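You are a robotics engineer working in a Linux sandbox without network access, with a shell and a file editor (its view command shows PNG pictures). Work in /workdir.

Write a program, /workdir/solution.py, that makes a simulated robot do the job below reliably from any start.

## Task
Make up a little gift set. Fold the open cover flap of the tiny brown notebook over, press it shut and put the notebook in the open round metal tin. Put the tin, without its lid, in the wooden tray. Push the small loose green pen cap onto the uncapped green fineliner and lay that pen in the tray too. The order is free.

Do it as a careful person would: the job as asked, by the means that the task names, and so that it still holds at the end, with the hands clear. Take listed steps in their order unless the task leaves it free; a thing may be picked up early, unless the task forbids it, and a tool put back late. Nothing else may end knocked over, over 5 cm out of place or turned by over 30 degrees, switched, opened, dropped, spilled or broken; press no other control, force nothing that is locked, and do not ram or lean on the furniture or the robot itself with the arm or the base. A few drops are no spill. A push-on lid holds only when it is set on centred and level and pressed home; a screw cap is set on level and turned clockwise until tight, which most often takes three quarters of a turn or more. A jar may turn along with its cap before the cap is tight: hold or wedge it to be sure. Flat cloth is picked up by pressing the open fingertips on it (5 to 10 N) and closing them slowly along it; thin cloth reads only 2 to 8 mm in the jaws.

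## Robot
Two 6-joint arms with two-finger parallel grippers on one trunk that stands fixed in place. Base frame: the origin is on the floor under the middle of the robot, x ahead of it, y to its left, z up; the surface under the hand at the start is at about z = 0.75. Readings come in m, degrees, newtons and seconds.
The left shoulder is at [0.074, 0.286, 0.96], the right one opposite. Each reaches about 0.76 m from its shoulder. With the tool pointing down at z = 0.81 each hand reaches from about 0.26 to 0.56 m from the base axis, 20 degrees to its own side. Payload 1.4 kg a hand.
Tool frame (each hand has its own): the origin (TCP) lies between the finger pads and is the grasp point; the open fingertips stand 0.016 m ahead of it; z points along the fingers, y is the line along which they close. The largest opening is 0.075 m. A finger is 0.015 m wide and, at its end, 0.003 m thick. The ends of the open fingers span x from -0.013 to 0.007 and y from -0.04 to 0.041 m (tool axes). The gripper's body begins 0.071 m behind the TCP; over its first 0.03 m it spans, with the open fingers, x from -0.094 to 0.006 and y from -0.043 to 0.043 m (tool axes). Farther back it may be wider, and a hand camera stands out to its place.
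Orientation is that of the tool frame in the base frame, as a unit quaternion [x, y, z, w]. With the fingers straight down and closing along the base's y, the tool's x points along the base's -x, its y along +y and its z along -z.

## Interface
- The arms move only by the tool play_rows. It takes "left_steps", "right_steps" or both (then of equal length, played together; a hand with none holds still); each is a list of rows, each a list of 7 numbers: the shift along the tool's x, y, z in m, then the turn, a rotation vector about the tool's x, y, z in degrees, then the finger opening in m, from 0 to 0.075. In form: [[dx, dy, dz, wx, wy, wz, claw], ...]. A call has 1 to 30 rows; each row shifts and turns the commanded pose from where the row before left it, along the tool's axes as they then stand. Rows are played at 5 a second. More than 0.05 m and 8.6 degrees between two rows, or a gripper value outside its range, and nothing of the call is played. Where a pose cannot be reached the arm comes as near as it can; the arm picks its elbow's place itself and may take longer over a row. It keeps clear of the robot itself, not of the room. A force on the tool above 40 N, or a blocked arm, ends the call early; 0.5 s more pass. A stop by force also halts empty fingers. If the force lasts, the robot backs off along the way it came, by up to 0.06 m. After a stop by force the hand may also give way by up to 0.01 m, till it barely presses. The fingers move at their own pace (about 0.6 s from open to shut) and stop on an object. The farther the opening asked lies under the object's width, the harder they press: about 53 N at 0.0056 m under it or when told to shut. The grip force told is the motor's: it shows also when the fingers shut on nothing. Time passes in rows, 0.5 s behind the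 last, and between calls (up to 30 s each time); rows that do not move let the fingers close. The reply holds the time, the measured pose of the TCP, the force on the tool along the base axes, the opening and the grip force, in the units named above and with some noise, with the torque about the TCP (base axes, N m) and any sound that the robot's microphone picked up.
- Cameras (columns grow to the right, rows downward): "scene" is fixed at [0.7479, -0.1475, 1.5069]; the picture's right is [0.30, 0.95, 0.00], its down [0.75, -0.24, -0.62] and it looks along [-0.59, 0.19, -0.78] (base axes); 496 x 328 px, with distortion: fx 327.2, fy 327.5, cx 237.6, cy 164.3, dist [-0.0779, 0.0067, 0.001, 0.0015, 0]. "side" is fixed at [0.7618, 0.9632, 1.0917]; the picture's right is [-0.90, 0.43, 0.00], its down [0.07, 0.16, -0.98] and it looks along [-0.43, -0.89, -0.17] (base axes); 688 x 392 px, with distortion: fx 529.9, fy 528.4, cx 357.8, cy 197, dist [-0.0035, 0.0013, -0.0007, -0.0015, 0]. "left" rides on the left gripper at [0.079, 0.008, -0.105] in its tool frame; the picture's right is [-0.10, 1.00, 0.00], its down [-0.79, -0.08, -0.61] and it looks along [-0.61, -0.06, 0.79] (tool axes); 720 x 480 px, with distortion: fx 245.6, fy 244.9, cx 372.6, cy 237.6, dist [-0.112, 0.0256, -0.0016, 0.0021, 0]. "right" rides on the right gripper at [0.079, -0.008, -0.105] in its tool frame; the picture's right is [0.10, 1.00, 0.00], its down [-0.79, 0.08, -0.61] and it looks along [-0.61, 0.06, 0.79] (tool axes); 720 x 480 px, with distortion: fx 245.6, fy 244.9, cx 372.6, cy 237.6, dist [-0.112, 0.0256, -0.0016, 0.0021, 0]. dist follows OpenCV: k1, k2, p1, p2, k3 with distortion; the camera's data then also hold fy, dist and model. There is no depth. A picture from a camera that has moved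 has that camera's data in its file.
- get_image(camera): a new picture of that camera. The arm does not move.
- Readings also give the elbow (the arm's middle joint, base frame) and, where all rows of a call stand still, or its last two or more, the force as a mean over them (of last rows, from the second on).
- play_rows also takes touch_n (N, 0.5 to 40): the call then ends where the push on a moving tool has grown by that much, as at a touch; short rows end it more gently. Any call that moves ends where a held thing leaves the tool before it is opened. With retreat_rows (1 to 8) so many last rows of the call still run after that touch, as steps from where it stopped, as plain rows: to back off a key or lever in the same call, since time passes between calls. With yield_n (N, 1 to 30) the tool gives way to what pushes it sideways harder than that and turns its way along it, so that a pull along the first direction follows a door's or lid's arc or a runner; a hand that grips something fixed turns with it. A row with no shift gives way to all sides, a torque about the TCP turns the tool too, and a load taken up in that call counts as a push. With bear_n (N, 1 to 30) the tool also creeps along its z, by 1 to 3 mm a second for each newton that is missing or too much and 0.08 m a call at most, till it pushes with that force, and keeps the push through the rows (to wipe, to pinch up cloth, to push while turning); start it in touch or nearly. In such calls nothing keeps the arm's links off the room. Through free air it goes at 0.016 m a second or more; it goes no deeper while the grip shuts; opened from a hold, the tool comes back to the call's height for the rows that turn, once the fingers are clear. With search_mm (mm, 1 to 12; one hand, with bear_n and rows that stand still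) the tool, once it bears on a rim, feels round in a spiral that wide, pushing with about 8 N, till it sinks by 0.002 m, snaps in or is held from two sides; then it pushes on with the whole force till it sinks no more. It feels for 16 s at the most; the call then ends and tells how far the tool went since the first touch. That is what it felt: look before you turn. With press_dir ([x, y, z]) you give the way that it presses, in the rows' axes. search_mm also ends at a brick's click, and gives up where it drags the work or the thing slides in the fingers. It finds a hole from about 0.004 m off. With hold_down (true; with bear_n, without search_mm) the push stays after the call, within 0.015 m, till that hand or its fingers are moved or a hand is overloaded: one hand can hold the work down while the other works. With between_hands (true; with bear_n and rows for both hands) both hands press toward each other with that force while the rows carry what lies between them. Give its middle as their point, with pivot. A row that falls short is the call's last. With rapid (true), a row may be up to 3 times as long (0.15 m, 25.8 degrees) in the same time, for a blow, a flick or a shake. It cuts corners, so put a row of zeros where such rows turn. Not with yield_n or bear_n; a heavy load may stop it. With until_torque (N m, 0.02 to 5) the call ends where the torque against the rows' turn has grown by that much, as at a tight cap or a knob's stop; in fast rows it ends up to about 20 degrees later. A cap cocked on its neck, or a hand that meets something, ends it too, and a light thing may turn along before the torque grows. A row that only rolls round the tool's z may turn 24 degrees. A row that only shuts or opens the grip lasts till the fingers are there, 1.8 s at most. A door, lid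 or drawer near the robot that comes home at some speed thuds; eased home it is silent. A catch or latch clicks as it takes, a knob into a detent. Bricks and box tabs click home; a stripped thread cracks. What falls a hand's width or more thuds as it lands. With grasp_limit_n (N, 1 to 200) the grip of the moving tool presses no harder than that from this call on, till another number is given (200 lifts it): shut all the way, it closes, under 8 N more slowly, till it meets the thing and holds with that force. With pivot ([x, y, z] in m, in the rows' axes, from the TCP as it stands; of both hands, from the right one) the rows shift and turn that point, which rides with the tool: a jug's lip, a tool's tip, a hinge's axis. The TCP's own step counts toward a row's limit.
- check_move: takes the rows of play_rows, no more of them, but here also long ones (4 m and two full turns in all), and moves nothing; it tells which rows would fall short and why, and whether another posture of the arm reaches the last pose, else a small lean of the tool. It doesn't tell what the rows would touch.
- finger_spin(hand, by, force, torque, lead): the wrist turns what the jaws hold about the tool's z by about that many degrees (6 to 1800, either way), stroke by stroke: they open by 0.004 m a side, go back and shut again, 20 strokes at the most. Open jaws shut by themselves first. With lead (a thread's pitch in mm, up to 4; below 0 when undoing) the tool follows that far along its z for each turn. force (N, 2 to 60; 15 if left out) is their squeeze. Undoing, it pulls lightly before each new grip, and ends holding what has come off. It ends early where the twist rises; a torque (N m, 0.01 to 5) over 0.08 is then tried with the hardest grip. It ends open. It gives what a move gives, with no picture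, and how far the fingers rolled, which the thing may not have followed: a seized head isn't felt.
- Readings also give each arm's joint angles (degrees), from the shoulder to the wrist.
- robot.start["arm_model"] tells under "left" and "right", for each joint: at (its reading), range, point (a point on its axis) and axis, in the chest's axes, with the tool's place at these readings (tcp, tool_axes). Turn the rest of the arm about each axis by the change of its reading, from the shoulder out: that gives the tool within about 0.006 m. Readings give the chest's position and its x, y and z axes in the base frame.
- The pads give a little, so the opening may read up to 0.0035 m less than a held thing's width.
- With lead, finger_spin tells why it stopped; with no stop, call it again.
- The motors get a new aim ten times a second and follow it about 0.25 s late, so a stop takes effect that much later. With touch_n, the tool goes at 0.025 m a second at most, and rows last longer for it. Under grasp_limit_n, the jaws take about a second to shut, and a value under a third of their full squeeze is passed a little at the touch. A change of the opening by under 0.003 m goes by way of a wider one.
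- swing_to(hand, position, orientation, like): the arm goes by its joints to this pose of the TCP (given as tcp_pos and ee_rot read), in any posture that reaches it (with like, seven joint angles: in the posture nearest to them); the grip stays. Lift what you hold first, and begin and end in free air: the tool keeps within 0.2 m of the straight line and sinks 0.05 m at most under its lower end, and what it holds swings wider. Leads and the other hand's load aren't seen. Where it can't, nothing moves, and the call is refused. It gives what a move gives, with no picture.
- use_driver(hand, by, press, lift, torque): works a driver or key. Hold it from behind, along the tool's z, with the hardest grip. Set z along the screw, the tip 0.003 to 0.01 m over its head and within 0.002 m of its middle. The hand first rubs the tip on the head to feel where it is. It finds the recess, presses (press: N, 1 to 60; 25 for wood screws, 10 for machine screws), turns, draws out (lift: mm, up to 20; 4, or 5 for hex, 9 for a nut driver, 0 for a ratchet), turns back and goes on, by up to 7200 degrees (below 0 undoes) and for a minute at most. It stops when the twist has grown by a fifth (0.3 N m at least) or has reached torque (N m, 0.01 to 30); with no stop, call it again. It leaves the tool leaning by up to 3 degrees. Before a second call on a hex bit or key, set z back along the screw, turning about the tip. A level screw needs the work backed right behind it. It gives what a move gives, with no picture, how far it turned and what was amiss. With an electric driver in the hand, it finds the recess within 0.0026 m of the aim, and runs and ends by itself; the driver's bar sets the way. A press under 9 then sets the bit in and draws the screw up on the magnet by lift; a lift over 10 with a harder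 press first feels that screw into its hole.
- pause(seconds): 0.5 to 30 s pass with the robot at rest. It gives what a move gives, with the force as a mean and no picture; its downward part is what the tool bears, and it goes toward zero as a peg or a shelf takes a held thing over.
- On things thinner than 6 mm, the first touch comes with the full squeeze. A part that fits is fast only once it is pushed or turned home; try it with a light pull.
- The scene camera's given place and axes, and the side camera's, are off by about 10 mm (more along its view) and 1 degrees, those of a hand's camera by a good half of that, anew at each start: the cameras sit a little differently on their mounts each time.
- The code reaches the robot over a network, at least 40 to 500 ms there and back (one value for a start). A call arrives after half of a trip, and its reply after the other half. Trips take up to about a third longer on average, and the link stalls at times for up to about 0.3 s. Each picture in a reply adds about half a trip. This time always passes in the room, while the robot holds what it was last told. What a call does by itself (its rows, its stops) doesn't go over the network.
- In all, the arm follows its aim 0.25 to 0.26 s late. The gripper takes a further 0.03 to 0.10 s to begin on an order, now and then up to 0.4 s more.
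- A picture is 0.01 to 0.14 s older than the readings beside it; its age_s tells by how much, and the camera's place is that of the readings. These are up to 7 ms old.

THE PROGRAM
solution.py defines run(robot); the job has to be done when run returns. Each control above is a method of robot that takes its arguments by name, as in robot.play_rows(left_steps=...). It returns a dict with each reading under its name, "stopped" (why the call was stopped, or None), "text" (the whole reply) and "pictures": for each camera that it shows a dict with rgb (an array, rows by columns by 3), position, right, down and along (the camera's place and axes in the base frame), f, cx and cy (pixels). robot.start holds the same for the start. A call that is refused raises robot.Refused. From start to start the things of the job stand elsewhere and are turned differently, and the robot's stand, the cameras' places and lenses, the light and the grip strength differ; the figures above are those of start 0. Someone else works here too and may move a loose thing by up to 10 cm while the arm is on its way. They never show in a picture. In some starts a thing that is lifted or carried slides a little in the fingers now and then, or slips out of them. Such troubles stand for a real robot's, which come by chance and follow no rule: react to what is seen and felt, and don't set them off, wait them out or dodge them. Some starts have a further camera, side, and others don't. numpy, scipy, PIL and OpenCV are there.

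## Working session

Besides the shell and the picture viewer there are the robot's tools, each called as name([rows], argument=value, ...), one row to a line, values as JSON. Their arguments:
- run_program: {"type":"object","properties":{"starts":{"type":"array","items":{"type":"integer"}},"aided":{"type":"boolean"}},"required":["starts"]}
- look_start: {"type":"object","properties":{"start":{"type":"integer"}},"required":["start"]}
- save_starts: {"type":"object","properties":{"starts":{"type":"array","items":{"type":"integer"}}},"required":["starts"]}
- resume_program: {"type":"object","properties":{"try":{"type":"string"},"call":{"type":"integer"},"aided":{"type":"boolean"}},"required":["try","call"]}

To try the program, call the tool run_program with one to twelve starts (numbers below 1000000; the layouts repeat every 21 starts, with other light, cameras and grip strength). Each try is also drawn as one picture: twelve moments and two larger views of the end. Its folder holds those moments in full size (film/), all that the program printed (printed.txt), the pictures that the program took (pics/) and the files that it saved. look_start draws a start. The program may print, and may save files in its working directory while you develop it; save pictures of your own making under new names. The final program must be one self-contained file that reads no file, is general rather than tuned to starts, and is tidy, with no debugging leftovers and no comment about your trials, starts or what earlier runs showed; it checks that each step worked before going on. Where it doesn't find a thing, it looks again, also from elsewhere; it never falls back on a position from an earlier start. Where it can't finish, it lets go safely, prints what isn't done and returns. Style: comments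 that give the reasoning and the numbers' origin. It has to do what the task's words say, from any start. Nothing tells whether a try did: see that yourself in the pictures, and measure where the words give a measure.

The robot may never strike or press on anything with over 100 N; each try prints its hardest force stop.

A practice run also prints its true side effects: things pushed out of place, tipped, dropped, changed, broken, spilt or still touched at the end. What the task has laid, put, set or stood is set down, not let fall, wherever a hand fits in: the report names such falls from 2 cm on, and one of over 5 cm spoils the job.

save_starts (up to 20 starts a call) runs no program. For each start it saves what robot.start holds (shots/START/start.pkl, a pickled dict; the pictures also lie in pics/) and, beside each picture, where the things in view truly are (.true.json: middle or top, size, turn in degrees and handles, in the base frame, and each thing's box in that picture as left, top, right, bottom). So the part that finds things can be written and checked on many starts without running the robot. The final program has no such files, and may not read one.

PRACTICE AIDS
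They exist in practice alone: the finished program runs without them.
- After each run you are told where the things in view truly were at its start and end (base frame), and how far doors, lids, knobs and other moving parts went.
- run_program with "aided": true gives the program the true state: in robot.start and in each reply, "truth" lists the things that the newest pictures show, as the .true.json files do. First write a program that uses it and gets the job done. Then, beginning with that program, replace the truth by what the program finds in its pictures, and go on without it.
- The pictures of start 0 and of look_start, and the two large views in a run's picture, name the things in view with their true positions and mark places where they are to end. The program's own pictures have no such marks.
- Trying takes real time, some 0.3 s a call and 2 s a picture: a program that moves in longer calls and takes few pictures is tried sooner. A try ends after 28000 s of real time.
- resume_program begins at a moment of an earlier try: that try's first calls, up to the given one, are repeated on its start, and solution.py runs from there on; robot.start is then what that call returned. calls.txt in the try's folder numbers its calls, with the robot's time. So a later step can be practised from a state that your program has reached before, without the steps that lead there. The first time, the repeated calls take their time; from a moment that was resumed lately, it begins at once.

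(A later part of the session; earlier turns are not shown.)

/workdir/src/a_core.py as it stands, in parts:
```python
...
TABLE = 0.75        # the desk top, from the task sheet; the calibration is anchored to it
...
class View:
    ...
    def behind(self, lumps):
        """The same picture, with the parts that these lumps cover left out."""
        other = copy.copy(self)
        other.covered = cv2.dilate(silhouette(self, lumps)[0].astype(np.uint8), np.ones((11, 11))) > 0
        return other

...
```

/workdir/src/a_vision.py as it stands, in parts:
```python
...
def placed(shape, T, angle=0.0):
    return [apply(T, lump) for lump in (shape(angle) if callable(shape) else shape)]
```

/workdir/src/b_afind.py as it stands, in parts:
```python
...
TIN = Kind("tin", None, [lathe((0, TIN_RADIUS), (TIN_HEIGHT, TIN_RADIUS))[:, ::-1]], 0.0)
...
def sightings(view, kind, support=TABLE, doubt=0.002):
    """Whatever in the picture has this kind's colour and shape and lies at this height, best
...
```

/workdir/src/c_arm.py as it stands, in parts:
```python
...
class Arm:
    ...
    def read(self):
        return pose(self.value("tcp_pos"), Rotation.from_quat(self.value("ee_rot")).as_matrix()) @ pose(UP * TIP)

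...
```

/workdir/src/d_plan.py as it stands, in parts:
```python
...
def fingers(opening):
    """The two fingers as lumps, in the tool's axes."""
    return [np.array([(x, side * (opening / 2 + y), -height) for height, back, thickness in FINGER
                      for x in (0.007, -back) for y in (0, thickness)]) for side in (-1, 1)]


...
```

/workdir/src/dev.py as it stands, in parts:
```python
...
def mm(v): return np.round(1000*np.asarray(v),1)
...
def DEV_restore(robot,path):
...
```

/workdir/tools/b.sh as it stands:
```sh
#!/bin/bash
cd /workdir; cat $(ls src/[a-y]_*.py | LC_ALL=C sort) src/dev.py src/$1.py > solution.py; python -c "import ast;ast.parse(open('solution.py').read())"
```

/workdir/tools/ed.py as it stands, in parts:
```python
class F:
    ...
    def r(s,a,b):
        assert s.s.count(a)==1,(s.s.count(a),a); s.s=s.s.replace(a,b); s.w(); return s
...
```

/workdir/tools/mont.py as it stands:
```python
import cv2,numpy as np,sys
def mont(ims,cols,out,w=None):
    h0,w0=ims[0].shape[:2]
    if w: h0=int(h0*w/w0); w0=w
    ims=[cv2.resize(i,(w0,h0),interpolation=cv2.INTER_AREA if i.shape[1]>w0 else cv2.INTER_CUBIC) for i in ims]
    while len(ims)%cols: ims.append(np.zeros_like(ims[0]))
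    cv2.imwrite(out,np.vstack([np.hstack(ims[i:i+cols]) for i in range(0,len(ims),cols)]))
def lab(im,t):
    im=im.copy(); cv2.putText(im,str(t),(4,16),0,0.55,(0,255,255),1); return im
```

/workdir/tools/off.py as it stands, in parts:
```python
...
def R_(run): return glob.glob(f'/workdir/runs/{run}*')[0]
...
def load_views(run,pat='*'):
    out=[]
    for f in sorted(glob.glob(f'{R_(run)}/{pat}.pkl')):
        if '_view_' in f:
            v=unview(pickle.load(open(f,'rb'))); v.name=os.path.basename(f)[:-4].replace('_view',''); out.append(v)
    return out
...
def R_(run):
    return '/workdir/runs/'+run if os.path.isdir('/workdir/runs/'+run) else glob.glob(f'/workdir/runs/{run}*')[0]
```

```bash
cd /workdir && cat src/dev.py src/e9.py src/e10.py tools/ed.py tools/vw.py tools/fv.py; cat tools/off.py; ls runs | tail -8; grep CHECK runs/018_*/log.txt
```

```text
import pickle, time, os, traceback
np.set_printoptions(precision=4, suppress=True, linewidth=200)
_LOG=[None]
def DEV(*a):
    if _LOG[0] is None: print(*a)
    else: print(*a,file=_LOG[0],flush=True)
def mm(v): return np.round(1000*np.asarray(v),1)
def dg(v): return np.round(np.degrees(v),1)
_KNOWN=('_tcp_pos','_ee_rot','_force','mean force','_ft_torque','_gripper_width','_joint angles','_elbow','z of')
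class DevRobot:
    def __init__(s,robot):
        s.robot=robot; s.start=robot.start; s.Refused=robot.Refused; s.n=0; s.truth=robot.start.get('truth'); s.t=0
        _LOG[0]=open('log.txt','w'); _DEVR[0]=s
    def __getattr__(s,f):
        def call(**kw):
            r=getattr(s.robot,f)(**kw); s.n+=1; s.t=r.get('t',s.t)
            ex={k:v for k,v in r.items() if not k.endswith(_KNOWN) and k not in('text','t','truth','taken','pictures','chest position','chest axes') and v is not None}
            if ex and not (f=='check_move' and 'short' not in r['text']): DEV('   call',s.n,f,'t',s.t,ex)
            s.truth=r.get('truth'); return r
        return call
_DEVR=[None]
def DEV_true(*names):
    s=_DEVR[0]
    if not s.truth: return
    out=[]
    for n in names:
        c=[t for t in s.truth if t['name']==n and (n!='pen cap' or abs(t['yaw']+123)>0.5 and t['size'][0]==0.011) and (n!='fineliner pen' or t['size'][2]==0.141)]
        t=max(c,key=lambda t:t['centre'][1]) if c else None
        out.append(t)
    DEV('   TRUE',*[f"{n.split()[-1]} "+('-' if not t else f"{t['now']}" if 'now' in t else f"{mm(t['centre']).astype(int)} y{t.get('yaw')} t{t.get('tilt')} f{t['foot_top_z'][0]}") for n,t in zip(names,out)])
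    return out
def DEV_calib(arms,x,angles,pixels,tips):
    DEV('calib n',len(angles),'good',(np.abs(angles)<0.003).sum(),'med mrad',np.median(np.abs(angles)*1000).round(2),'tip px',pixels.round(1),'marks',len(tips)//3,np.percentile(np.linalg.norm(tips.reshape(-1,3),axis=1)*1000,[50,90]).round(1),mm(x[40:]))
    for a in arms:
        e=a.errors; DEV('  dq',dg(e.offsets),'base',mm(e.base),'cam',mm(e.mount_shift),dg(rotvec(e.mount_turn)),'sag',e.sag.round(2),'play',np.degrees(e.play).round(2))
def DEV_save(name,obj):
    pickle.dump(obj,open(f'{_DEVR[0].n:03d}_{name}.pkl','wb'))
def _plain(o):
    return {k:v for k,v in o.__dict__.items() if k not in ('rig','values','colours','edges','covered')}
def DEV_view(view,tag=''):
    if _DEVR[0] is not None: DEV_save(f'view_{view.side}_{tag}',_plain(view))
def unview(d):
    v=View.__new__(View); v.__dict__.update(d); v.values=v.colours=v.edges=None; v.covered=np.zeros(v.rgb.shape[:2],bool); return v
def _kinds(): return {k.name:k for k in globals().values() if isinstance(k,Kind)}
DEV_NAMES={'pen':['fineliner pen'],'cap':['pen cap'],'capped pen':['fineliner pen','pen cap'],'tin':['round tin'],'tray':['wooden display tray'],'shut notebook':['tiny notebook','tiny notebook cover','tiny notebook charm'],'open notebook':['tiny notebook','tiny notebook cover']}
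def DEV_state(rig,name,desk=None):
    DEV('CHECKPOINT',name,'call',_DEVR[0].n,'t',_DEVR[0].t)
    extra=desk and dict(_plain(desk),poses={k.name:T for k,T in desk.poses.items()})
    pickle.dump(dict(n=_DEVR[0].n,extra=extra,reading={k:v for k,v in rig.reading.items() if k!='pictures'},arms=[{k:(_plain(v) if k in('chain','errors') else v.name if isinstance(v,Kind) else v) for k,v in _plain(a).items()} for a in rig.arms]),open(f'ck_{name}.pkl','wb'))
def DEV_restore(robot,path):
    d=pickle.load(open(path,'rb')); rig=Rig.__new__(Rig); rig.robot=robot; rig.reading=d['reading']; rig.arms=[]; rig.sounds=''
    for s in d['arms']:
        a=Arm.__new__(Arm); a.__dict__.update(s); a.rig=rig; a.load=_kinds().get(s.get('load'))
        a.chain=Chain.__new__(Chain); a.chain.__dict__.update(s['chain']); a.errors=Errors(); a.errors.__dict__.update(s['errors']); rig.arms.append(a)
    rig.left,rig.right=rig.arms
    if robot is not None: robot.n=d['n']
    desk=None
    if d['extra'] and 'poses' in d['extra']:
        desk=Desk.__new__(Desk); desk.__dict__.update(d['extra']); desk.poses={_kinds()[n]:T for n,T in desk.poses.items()}
    return rig,desk
def DEV_spot(view,kind,seen,known):
    if _LOG[0] is None: return
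    DEV(f'   spot[{_DEVR[0].n}]',kind.name,'NOT SEEN' if not seen else f'{mm(seen.middle)} yaw {dg(heading(seen.pose[:3,0]))} sc {seen.score:.2f} {seen.in_sight:.2f} moved {None if known is None else mm(seen.middle-apply(known,kind.middle))}')
def DEV_arm(a,tag='',goal=None):
    T=a.pose
    DEV(f'[{_DEVR[0].n} {_DEVR[0].t}]',tag,a.side,'p',mm(T[:3,3]),*(() if goal is None else ('err',mm(T[:3,3]-goal[:3,3]),dg(rotvec(T[:3,:3]@goal[:3,:3].T)))),'lag',mm(a.read[:3,3]-a.command[:3,3]),'F',a.force.round(1),'w',mm(a.width),a.value('gripper_force'))

def overlay(v,lumps,outs=(),size=400,frame=np.eye(4),text='',pad=12,centre=None,half=None,gain=1.3):
    P=[v.pixels(apply(frame,l)) for l in lumps]; A=np.vstack(P+[o.pixels for o in outs]).clip([-20,-20],[740,500])
    c=(A.min(0)+A.max(0))/2 if centre is None else np.array(centre); h=half or np.ptp(A,axis=0).max()/2+pad; k=size/2/h
    M=np.array([[k,0,size/2-k*c[0]],[0,k,size/2-k*c[1]]])
    im=cv2.warpAffine(np.clip(v.rgb[:,:,::-1]*gain,0,255).astype(np.uint8),M,(size,size),flags=cv2.INTER_CUBIC)
    f=lambda p:((p@M[:,:2].T+M[:,2])*16).clip(-1e6,1e6).astype(np.int32)
    for l in lumps:
        L=apply(inverse(v.camera)@frame,l); h=L[cv2.convexHull((L[:,:2]/np.maximum(L[:,2:],1e-3)).astype(np.float32),returnPoints=False)[:,0]]
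        t=np.linspace(0,1,8)[:,None,None]; h=(h*(1-t)+np.roll(h,-1,0)*t).transpose(1,0,2).reshape(-1,3)
        cv2.polylines(im,[f(v.pixels_of_local(h))],True,(255,255,255),1,cv2.LINE_AA,4)
    for o in outs:
        for p,fr in zip(f(o.pixels),o.free): cv2.circle(im,tuple(map(int,p)),16,(0,0,255) if fr else (255,0,255),-1,cv2.LINE_AA,4)
    cv2.putText(im,str(text),(4,16),0,0.5,(0,255,255),1); return im

def DEV_fit(view,kind,T,angle,outline,score,in_sight):
    if _DEVR[0] is None or _LOG[0] is None: return
    n=_DEVR[0].n
    DEV(f'   fit[{n}]',view.side,kind.name,mm(T[:3,3]),'yaw',dg(heading(T[:3,0])),'tilt',dg(np.arcsin(T[2,:2])),'par',round(angle*(1000 if 'pen' in kind.name else 57.3),1),'sc',round(score,2),round(in_sight,2))
    os.makedirs('fits',exist_ok=True)
    cv2.imwrite(f'fits/{n:04d}_{view.side}_{kind.name.replace(" ","_")}.jpg',overlay(view,placed(kind.shape,T,angle),[outline] if outline else [],pad=25,text=f'{n} {view.side} {kind.name} {score:.2f}'))
def run(robot):
    robot=DevRobot(robot); rig=Rig(robot)
    try:
        views=survey(rig); DEV_save('survey',[_plain(v) for v in views])
        calibrate(rig.arms,views); desk=Desk(views); DEV({k.name:mm(apply(T,k.middle)) for k,T in desk.poses.items()}); DEV_state(rig,'calib',desk)
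        job=Job(rig,desk)
        job.shut_notebook(); job.find(OPEN_BOOK,SHUT_BOOK); DEV_true(*DEV_NAMES['shut notebook']); DEV_state(rig,'fold',desk)
        job.transfer(SHUT_BOOK,book_places,TIN); job.press_cover(); s=job.find(TIN); job.spot(s.view,SHUT_BOOK); DEV_true(*DEV_NAMES['shut notebook'],'round tin'); DEV_state(rig,'book',desk)
        job.transfer(TIN,tin_places,WOODEN_TRAY); s=job.find(WOODEN_TRAY); job.spot(s.view,TIN); DEV_true(*DEV_NAMES['shut notebook'],'round tin','wooden display tray'); DEV_state(rig,'tin',desk)
        job.cap_pen(); DEV_state(rig,'cap',desk)
        job.transfer(CAPPED_PEN,pen_places,WOODEN_TRAY,TIN); s=job.find(WOODEN_TRAY); job.spot(s.view,TIN); job.spot(s.view,CAPPED_PEN); job.spot(s.view,SHUT_BOOK); DEV_true(*DEV_NAMES['capped pen'],'round tin','wooden display tray'); DEV_state(rig,'pen',desk)
    except Exception: DEV(traceback.format_exc())
def run(robot):
    robot=DevRobot(robot); rig,desk=DEV_restore(robot,'/workdir/runs/016_start11/ck_calib.pkl'); job=Job(rig,desk)
    a=rig.right; a.opening=0.0
    at=lambda y,z,lean: desk.poses[OPEN_BOOK]@pose([0,y,z],turn([np.radians(lean),0,0])@pointing_down(0,np.radians(10)))@pose([-0.003,0,0])
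    S=STROKE
    a.move(raised(at(*S[0]),0.05),rest=1); job.spot(a.look(),OPEN_BOOK); a.reach(at(*S[0]),0.002)
    for s in S[1:]:
        a.move(at(*s),0.03); DEV(s,mm(apply(inverse(desk.poses[OPEN_BOOK]),a.pose[:3,3]))); a.look(); DEV_true(*DEV_NAMES['open notebook'])
    DEV(a.lower(at_height(at(*S[-1]),TABLE+BOOK_TOP),press=5)); a.look(); DEV_true(*DEV_NAMES['open notebook'])
STROKE=[(-0.058,0.024,25),(-0.040,0.024,25),(-0.028,0.026,10),(-0.020,0.028,-5),(-0.012,0.025,-20),(-0.004,0.019,-20),(0.001,0.013,-10)]
class F:
    def __init__(s,n): s.p='/workdir/src/'+n+'.py'; s.s=open(s.p).read()
    def r(s,a,b):
        assert s.s.count(a)==1,(s.s.count(a),a); s.s=s.s.replace(a,b); s.w(); return s
    def between(s,a,b,new):
        i=s.s.index(a); j=s.s.index(b,i) if b else len(s.s); s.s=s.s[:i]+new+s.s[j:]; s.w(); return s
    def w(s): open(s.p,'w').write(s.s)
exec(open('/workdir/tools/off.py').read())
# vw.py run first last [x0 y0 x1 y1] 
run=sys.argv[1]; a,b=int(sys.argv[2]),int(sys.argv[3]); c=list(map(int,sys.argv[4:8])) or [0,0,720,480]
V=[v for v in load_views(run) if a<=int(v.name.split('_')[0])<=b]; V.sort(key=lambda v:int(v.name.split('_')[0]))
if len(V)>24: V=[V[int(i)] for i in np.linspace(0,len(V)-1,24)]
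cols=2 if len(V)<=4 else 3 if len(V)<=9 else 4; w=1500//cols
mont([lab(cv2.resize((255*(v.rgb[c[1]:c[3],c[0]:c[2],::-1]/255)**0.8).astype(np.uint8),(w,w*(c[3]-c[1])//(c[2]-c[0])),interpolation=cv2.INTER_CUBIC if w>c[2]-c[0] else cv2.INTER_AREA),v.name) for v in V],cols,'/workdir/v/a.png')
import sys,glob,os; sys.path.insert(0,'/workdir/tools')
from mont import *
# fv.py run first last [pattern]
d=sorted(glob.glob(f'/workdir/runs/{sys.argv[1]}*'))[0] if not os.path.isdir('/workdir/runs/'+sys.argv[1]) else '/workdir/runs/'+sys.argv[1]
F=[f for f in sorted(glob.glob(d+'/fits/*'+(sys.argv[4] if len(sys.argv)>4 else '')+'*')) if int(sys.argv[2])<=int(os.path.basename(f)[:4])<=int(sys.argv[3])]
if len(F)>20: F=[F[int(i)] for i in np.linspace(0,len(F)-1,20)]
c=min(len(F),4 if len(F)<=12 else 5)
mont([cv2.imread(f) for f in F],c,'/workdir/v/a.png',min(400,1500//c))
import sys,glob,os
sys.path.insert(0,'/workdir/tools')
from mont import *
for f in sorted(glob.glob('/workdir/src/[a-y]_*.py'))+['/workdir/src/dev.py']:
    exec(compile(open(f).read(),f,'exec'))
def R_(run): return glob.glob(f'/workdir/runs/{run}*')[0]
def load_survey(run,ck='calib'):
    rig,_=DEV_restore(None,f'{R_(run)}/ck_{ck}.pkl')
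    V=[unview(d) for d in pickle.load(open(glob.glob(f'{R_(run)}/*_survey.pkl')[0],'rb'))]
    for v in V:
        a=rig.left if v.side=='left' else rig.right; v.correct(a.errors,a.mount)
    return rig,V
def load_views(run,pat='*'):
    out=[]
    for f in sorted(glob.glob(f'{R_(run)}/{pat}.pkl')):
        if '_view_' in f:
            v=unview(pickle.load(open(f,'rb'))); v.name=os.path.basename(f)[:-4].replace('_view',''); out.append(v)
    return out
def topview(v,c,half,res,z):
    x,y=np.meshgrid(c[0]+np.arange(half[0],-half[0],-res),c[1]+np.arange(half[1],-half[1],-res),indexing='ij')
    return sample(v.rgb,v.pixels(np.stack([x,y,0*x+z],-1)))[:,:,::-1].copy()
def old(run,rig):
    out=[]
    for f in sorted(glob.glob(f'/workdir/runs/{run}/v*.pkl')):
        d=pickle.load(open(f,'rb'))
        if d['cam']=='scene': continue
        rig.reading=d['r']; a=getattr(rig,d['cam']); a.note_swing(); out.append(View(d['pic'],a))
    return out
def R_(run):
    return '/workdir/runs/'+run if os.path.isdir('/workdir/runs/'+run) else glob.glob(f'/workdir/runs/{run}*')[0]
015_start3
016_start11
016_start13
016_start3
017_start11
018_start11
018_start13
018_start3
runs/018_start11/log.txt:CHECKPOINT calib call 43 t 87.9
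runs/018_start11/log.txt:CHECKPOINT fold call 59 t 134.7
runs/018_start11/log.txt:CHECKPOINT book call 111 t 188.3
runs/018_start13/log.txt:CHECKPOINT calib call 43 t 85.2
runs/018_start13/log.txt:CHECKPOINT fold call 62 t 130.3
runs/018_start13/log.txt:CHECKPOINT book call 111 t 178.2
runs/018_start3/log.txt:CHECKPOINT calib call 43 t 96.5
runs/018_start3/log.txt:CHECKPOINT fold call 64 t 152.3
runs/018_start3/log.txt:CHECKPOINT book call 115 t 215.2
```

```bash
cd /workdir && python tools/vw.py 018_start3 79 122 && cat > /tmp/t1.py <<'E'
exec(open('/workdir/tools/off.py').read())
for run in ('018_start3','018_start11','018_start13'):
    rig,desk=DEV_restore(None,R_(run)+'/ck_book.pkl')
    for v in load_views(run):
        n=int(v.name.split('_')[0])
        if n<70 or n>124: continue
        vb=v.behind(placed(fingers(v.width),v.tool))
        s=sightings(vb,TIN,TABLE,0.005)
        print(run,v.name,mm(v.width),[(mm(o.middle),round(o.score,2),round(o.in_sight,2)) for o in s])
E
python /tmp/t1.py | sed 's/np.float..//g;s/array//g'
```

```text
018_start3 079_right_ 37.0 [(([251.3,  38.3, 764.9]), (0.84), (0.56))]
018_start3 081_right_ 37.0 [(([251.2,  38.8, 763.9]), (0.8), (0.65))]
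018_start3 085_right_ 37.0 [(([253.4,  39.7, 763.2]), (0.77), (0.62))]
018_start3 087_right_ 37.0 [(([248.1,  37.1, 766.5]), (0.81), (0.53))]
018_start3 089_right_ 37.0 [(([245.8,  36.1, 765.6]), (0.84), (0.6))]
018_start3 096_right_ 37.0 [(([251.8,  39. , 762.4]), (0.81), (0.5))]
018_start3 100_right_ 0.0 [(([243.8,  40.1, 764.6]), (0.93), (0.83))]
018_start3 115_right_ 75.0 [(([243.5,  39.1, 765. ]), (0.94), (1.0))]
018_start3 118_left_ 18.7 [(([244.1,  39.2, 766. ]), (0.8), (0.83))]
018_start3 120_left_ 75.0 [(([243.7,  39.5, 766.1]), (0.9), (1.0))]
018_start3 122_left_ 19.2 [(([244.3,  39.6, 766.4]), (0.77), (0.83)), (([241.6,  38.9, 764.5]), (0.62), (0.82))]
018_start3 124_left_ 75.0 [(([243.7,  39.5, 765.9]), (0.9), (1.0))]
018_start11 073_right_ 37.0 [(([411.6, -48.3, 764.9]), (0.85), (0.44))]
018_start11 075_right_ 37.0 [(([412.5, -49.1, 766.2]), (0.71), (0.71))]
018_start11 084_right_ 37.0 [(([411.8, -49.3, 765.6]), (0.68), (0.68))]
018_start11 086_right_ 37.0 [(([415.1, -50.2, 761.4]), (0.67), (0.56))]
018_start11 088_right_ 37.0 [(([408.3, -46.6, 765.5]), (0.72), (0.61))]
018_start11 094_right_ 36.6 [(([409.6, -47.5, 765.1]), (0.72), (0.58))]
018_start11 098_right_ 0.0 [(([409.6, -46.6, 765.5]), (0.83), (0.82))]
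018_start11 111_right_ 74.7 [(([409.8, -46.9, 765.5]), (0.89), (1.0))]
018_start11 114_left_ 18.5 [(([411.2, -45.9, 764.2]), (0.78), (1.0))]
018_start11 116_left_ 18.5 [(([411.8, -44.7, 764.4]), (0.76), (0.85))]
018_start11 119_left_ 18.5 [(([411.7, -45.4, 764.7]), (0.77), (1.0))]
018_start11 122_left_ 18.5 [(([411.8, -45.1, 764.5]), (0.75), (0.86))]
018_start13 075_right_ 36.8 [(([270.8, -51.8, 765. ]), (0.86), (1.0))]
018_start13 077_right_ 36.8 [(([271.6, -53.2, 764.4]), (0.74), (0.69))]
018_start13 081_right_ 36.8 [(([271.8, -52.5, 763.2]), (0.76), (0.64))]
018_start13 083_right_ 36.8 [(([272.6, -52.7, 762.7]), (0.78), (0.53))]
018_start13 085_right_ 36.8 [(([269.6, -53.2, 764.6]), (0.76), (0.58))]
018_start13 094_right_ 36.8 [(([270.8, -52.1, 762.6]), (0.81), (0.44))]
018_start13 098_right_ 0.0 [(([268.6, -51.7, 765.5]), (0.87), (0.83))]
018_start13 111_right_ 74.9 [(([269.6, -51.6, 765.5]), (0.89), (1.0))]
018_start13 114_left_ 19.2 [(([268.7, -49.1, 765.6]), (0.74), (0.82))]
018_start13 116_left_ 74.9 [(([268.9, -49.6, 765.9]), (0.79), (1.0))]
018_start13 118_left_ 18.6 [(([268.8, -49.5, 766. ]), (0.76), (0.83))]
018_start13 120_left_ 74.9 [(([269.1, -49.3, 766.7]), (0.79), (1.0))]
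018_start13 122_left_ 19.2 [(([268.6, -49.3, 765.6]), (0.78), (0.83))]
018_start13 124_left_ 74.9 [(([268.9, -49.2, 766.6]), (0.83), (1.0))]
```

View /workdir/v/a.png

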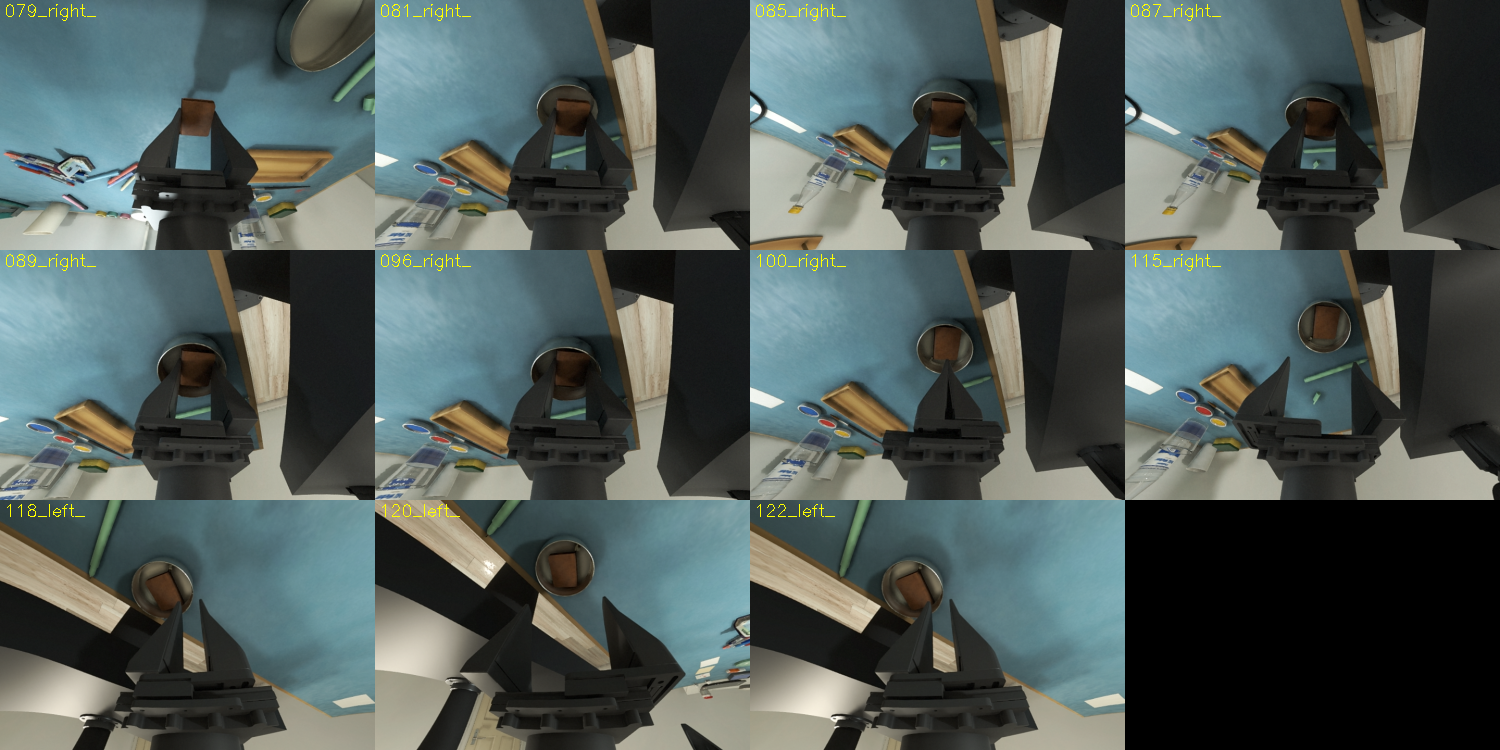

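```bash
cd /workdir && python - <<'E'
exec(open('tools/ed.py').read())
F('f_job').r("""            seen = next((one for one in sightings(view, kind, support, 0.005) if one.in_sight > 0.9 and
""","""            needed = 0.4 if kind is TIN else 0.9        # part of a circle tells where all of it is
            seen = next((one for one in sightings(view, kind, support, 0.005) if one.in_sight > needed and
""")
E
tools/b.sh e9
```

```text
(no output)
```

run_program(starts=[3,11,13], aided=true)

```text
start 3: the program ran to its end; ended at 321 s after 177 calls; force stops 0; side effects: fineliner green is still touched; fineliner green/cap is still touched; picture: runs/019_start3/film.png
truly, at the start (base frame, m): tiny notebook cover middle [0.37, -0.113, 0.764], turned to 131.4 degrees (shut 0.0, open 180.0); tiny notebook middle [0.37, -0.084, 0.753], turned -90.0 degrees; round tin middle [0.263, 0.035, 0.764], turned 101.0 degrees; wooden display tray middle [0.515, 0.129, 0.759], turned 91.0 degrees; fineliner pen middle [0.269, 0.13, 0.755], turned -90.0 degrees; pen cap middle [0.341, 0.191, 0.756], turned -45.0 degrees; eighth tiny notebook leaf middle [0.37, -0.084, 0.756], turned to 0.0 degrees (shut 0.0, open 180.0); tiny notebook charm middle [0.401, -0.106, 0.755], turned to 0.0 degrees (shut -70.0, open 70.0); pen cap middle [0.575, -0.206, 0.756], turned -123.0 degrees; pen cap middle [0.578, -0.225, 0.756], turned -134.0 degrees; art brush middle [0.63, 0.2, 0.755], turned -90.0 degrees; fineliner pen middle [0.584, -0.247, 0.755], turned 45.0 degrees; pen cap middle [0.583, -0.266, 0.756], turned -150.0 degrees; twelfth tiny sketchbook leaf middle [0.555, -0.337, 0.759], turned to 6.8 degrees (shut 0.0, open 180.0); eleventh tiny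 sketchbook leaf middle [0.554, -0.337, 0.758], turned to 4.7 degrees (shut 0.0, open 180.0); tiny sketchbook middle [0.555, -0.336, 0.753], turned -89.0 degrees
truly, at the end (base frame, m): tiny notebook cover middle [0.534, 0.066, 0.768], turned to -0.0 degrees (shut 0.0, open 180.0); tiny notebook middle [0.533, 0.066, 0.764], turned 156.0 degrees; round tin middle [0.526, 0.069, 0.768], turned -71.0 degrees; wooden display tray middle [0.516, 0.124, 0.759], turned 91.0 degrees; fineliner pen middle [0.392, -0.099, 0.791], turned -58.0 degrees; pen cap middle [0.293, 0.03, 0.797], turned -55.0 degrees; pen cap middle [0.575, -0.206, 0.756], turned -123.0 degrees; pen cap middle [0.578, -0.225, 0.756], turned -134.0 degrees; eighth tiny notebook leaf middle [0.533, 0.067, 0.767], turned to -0.0 degrees (shut 0.0, open 180.0); fineliner pen middle [0.584, -0.247, 0.755], turned 45.0 degrees; pen cap middle [0.583, -0.266, 0.756], turned -150.0 degrees; fineliner pen middle [0.622, -0.237, 0.755], turned -123.0 degrees; twelfth tiny sketchbook leaf middle [0.555, -0.337, 0.759], turned to 6.8 degrees (shut 0.0, open 180.0); tiny sketchbook middle [0.555, -0.336, 0.753], turned -89.0 degrees; fineliner pen middle [0.618, -0.265, 0.755], turned -134.0 degrees; thirteenth tiny sketchbook leaf middle [0.555, -0.36, 0.769], turned to 111.0 degrees (shut 0.0, open 180.0)
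truly, parts that move: tiny notebook cover turns from 0 (shut) to 180 (open) degrees: 131.4 at the start, -0 to 131.4 on the way, -0 at the end; eighth tiny notebook leaf turns from 0 (shut) to 180 (open) degrees: 0 at the start, 0 to 0 on the way, -0 at the end; tiny notebook charm turns from -70 (shut) to 70 (open) degrees: 0 at the start, -70 to 0.8 on the way, -61.1 at the end; twelfth tiny sketchbook leaf turns from 0 (shut) to 180 (open) degrees: 6.8 at the start, 6.8 to 6.8 on the way, 6.8 at the end; eleventh tiny sketchbook leaf turns from 0 (shut) to 180 (open) degrees: 4.7 at the start, 4.7 to 4.7 on the way, 4.7 at the end; thirteenth tiny sketchbook leaf turns from 0 (shut) to 180 (open) degrees: 111 at the start, 111 to 111 on the way, 111 at the end; tiny sketchbook cover turns from 0 (shut) to 180 (open) degrees: 126.2 at the start, 126.2 to 126.2 on the way, 126.2 at the end; tenth tiny sketchbook leaf turns from 0 (shut) to 180 (open) degrees: 3.2 at the start, 3.2 to 3.2 on the way, 3.2 at the end

start 11: the program ran to its end; ended at 374 s after 266 calls; force stops 0; side effects: fineliner green is still touched; fineliner green/cap is still touched; picture: runs/019_start11/film.png
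truly, at the start (base frame, m): tiny notebook cover middle [0.52, -0.163, 0.764], turned to 131.4 degrees (shut 0.0, open 180.0); tiny notebook middle [0.52, -0.134, 0.753], turned -90.0 degrees; round tin middle [0.416, -0.046, 0.764], turned -53.0 degrees; wooden display tray middle [0.618, 0.114, 0.759], turned -112.0 degrees; fineliner pen middle [0.419, 0.08, 0.755], turned -90.0 degrees; pen cap middle [0.491, 0.141, 0.756], turned -45.0 degrees; eighth tiny notebook leaf middle [0.52, -0.134, 0.756], turned to 0.0 degrees (shut 0.0, open 180.0)
truly, at the end (base frame, m): tiny notebook cover middle [0.63, 0.179, 0.766], turned to -0.0 degrees (shut 0.0, open 180.0); tiny notebook middle [0.63, 0.179, 0.762], turned -138.0 degrees; round tin middle [0.628, 0.174, 0.768], turned -104.0 degrees; wooden display tray middle [0.614, 0.12, 0.759], turned -110.0 degrees; fineliner pen middle [0.492, -0.161, 0.791], turned -67.0 degrees; pen cap middle [0.44, -0.179, 0.791], turned -68.0 degrees; pen cap middle [0.725, -0.256, 0.756], turned -123.0 degrees; pen cap middle [0.728, -0.275, 0.756], turned -134.0 degrees; fineliner pen middle [0.734, -0.297, 0.755], turned 45.0 degrees; pen cap middle [0.733, -0.316, 0.756], turned -150.0 degrees; eleventh tiny sketchbook leaf middle [0.704, -0.387, 0.758], turned to 4.7 degrees (shut 0.0, open 180.0); tenth tiny sketchbook leaf middle [0.705, -0.387, 0.757], turned to 3.2 degrees (shut 0.0, open 180.0); twelfth tiny sketchbook leaf middle [0.705, -0.387, 0.759], turned to 6.8 degrees (shut 0.0, open 180.0); tiny sketchbook middle [0.705, -0.386, 0.753], turned -89.0 degrees; fineliner pen middle [0.772, -0.287, 0.755], turned -123.0 degrees; thirteenth tiny sketchbook leaf middle [0.705, -0.41, 0.769], turned to 111.0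 degrees (shut 0.0, open 180.0)
truly, parts that move: tiny notebook cover turns from 0 (shut) to 180 (open) degrees: 131.4 at the start, -0 to 131.4 on the way, -0 at the end; eighth tiny notebook leaf turns from 0 (shut) to 180 (open) degrees: 0 at the start, 0 to 0 on the way, -0 at the end; tiny notebook charm turns from -70 (shut) to 70 (open) degrees: 0 at the start, -70 to 69.4 on the way, 49.1 at the end; thirteenth tiny sketchbook leaf turns from 0 (shut) to 180 (open) degrees: 111 at the start, 111 to 111 on the way, 111 at the end; fifth tiny notebook leaf turns from 0 (shut) to 180 (open) degrees: 0 at the start, 0 to 0 on the way, -0 at the end; third tiny notebook leaf turns from 0 (shut) to 180 (open) degrees: 0 at the start, 0 to 0 on the way, -0 at the end; twelfth tiny sketchbook leaf turns from 0 (shut) to 180 (open) degrees: 6.8 at the start, 6.8 to 6.8 on the way, 6.8 at the end; eleventh tiny sketchbook leaf turns from 0 (shut) to 180 (open) degrees: 4.7 at the start, 4.7 to 4.7 on the way, 4.7 at the end

start 13: the program ran to its end; ended at 250 s after 159 calls; force stops 0; side effects: fineliner green is still touched; picture: runs/019_start13/film.png
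truly, at the start (base frame, m): tiny notebook cover middle [0.32, -0.163, 0.764], turned to 131.4 degrees (shut 0.0, open 180.0); tiny notebook middle [0.32, -0.134, 0.753], turned -90.0 degrees; round tin middle [0.266, -0.045, 0.764], turned -142.0 degrees; wooden display tray middle [0.492, 0.07, 0.759], turned -91.0 degrees; fineliner pen middle [0.219, 0.08, 0.755], turned -90.0 degrees; pen cap middle [0.291, 0.141, 0.756], turned -45.0 degrees; eighth tiny notebook leaf middle [0.32, -0.134, 0.756], turned to 0.0 degrees (shut 0.0, open 180.0); tiny notebook charm middle [0.351, -0.156, 0.755], turned to 0.0 degrees (shut -70.0, open 70.0); pen cap middle [0.525, -0.256, 0.756], turned -123.0 degrees; pen cap middle [0.528, -0.275, 0.756], turned -134.0 degrees; fineliner pen middle [0.534, -0.297, 0.755], turned 45.0 degrees; pen cap middle [0.533, -0.316, 0.756], turned -150.0 degrees; art brush middle [0.58, 0.15, 0.755], turned -90.0 degrees; twelfth tiny sketchbook leaf middle [0.505, -0.387, 0.759], turned to 6.8 degrees (shut 0.0, open 180.0); eleventh tiny sketchbook leaf middle [0.504, -0.387, 0.758], turned to 4.7 degrees (shut 0.0, open 180.0); tenth tiny sketchbook leaf middle [0.505, -0.387, 0.757], turned to 3.2 degrees (shut 0.0, open 180.0)
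truly, at the end (base frame, m): tiny notebook cover middle [0.508, 0.136, 0.767], turned to -0.0 degrees (shut 0.0, open 180.0); tiny notebook middle [0.508, 0.136, 0.763], turned -170.0 degrees; round tin middle [0.504, 0.131, 0.768], turned 86.0 degrees; wooden display tray middle [0.494, 0.077, 0.759], turned -92.0 degrees; fineliner pen middle [0.254, 0.064, 0.787], turned 31.0 degrees; pen cap middle [0.291, 0.141, 0.756], turned -45.0 degrees; tiny notebook charm middle [0.491, 0.103, 0.764], turned to -40.8 degrees (shut -70.0, open 70.0); eighth tiny notebook leaf middle [0.507, 0.136, 0.766], turned to -0.0 degrees (shut 0.0, open 180.0); art brush middle [0.58, 0.15, 0.755], turned -90.0 degrees; paint dish middle [0.615, 0.0, 0.757], turned -90.0 degrees; paint dish middle [0.627, 0.062, 0.757], turned -90.0 degrees; paint dish middle [0.639, 0.124, 0.757], turned -90.0 degrees; pen cap middle [0.525, -0.256, 0.756], turned -123.0 degrees; pen cap middle [0.528, -0.275, 0.756], turned -134.0 degrees
truly, parts that move: tiny notebook cover turns from 0 (shut) to 180 (open) degrees: 131.4 at the start, -0 to 131.4 on the way, -0 at the end; eighth tiny notebook leaf turns from 0 (shut) to 180 (open) degrees: 0 at the start, 0 to 0 on the way, -0 at the end; tiny notebook charm turns from -70 (shut) to 70 (open) degrees: 0 at the start, -70 to 1.7 on the way, -40.8 at the end; twelfth tiny sketchbook leaf turns from 0 (shut) to 180 (open) degrees: 6.8 at the start, 6.8 to 6.8 on the way, 6.8 at the end; eleventh tiny sketchbook leaf turns from 0 (shut) to 180 (open) degrees: 4.7 at the start, 4.7 to 4.7 on the way, 4.7 at the end; tenth tiny sketchbook leaf turns from 0 (shut) to 180 (open) degrees: 3.2 at the start, 3.2 to 3.2 on the way, 3.2 at the end;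 thirteenth tiny sketchbook leaf turns from 0 (shut) to 180 (open) degrees: 111 at the start, 111 to 111 on the way, 111 at the end; tiny sketchbook cover turns from 0 (shut) to 180 (open) degrees: 126.2 at the start, 126.2 to 126.2 on the way, 126.2 at the end
```

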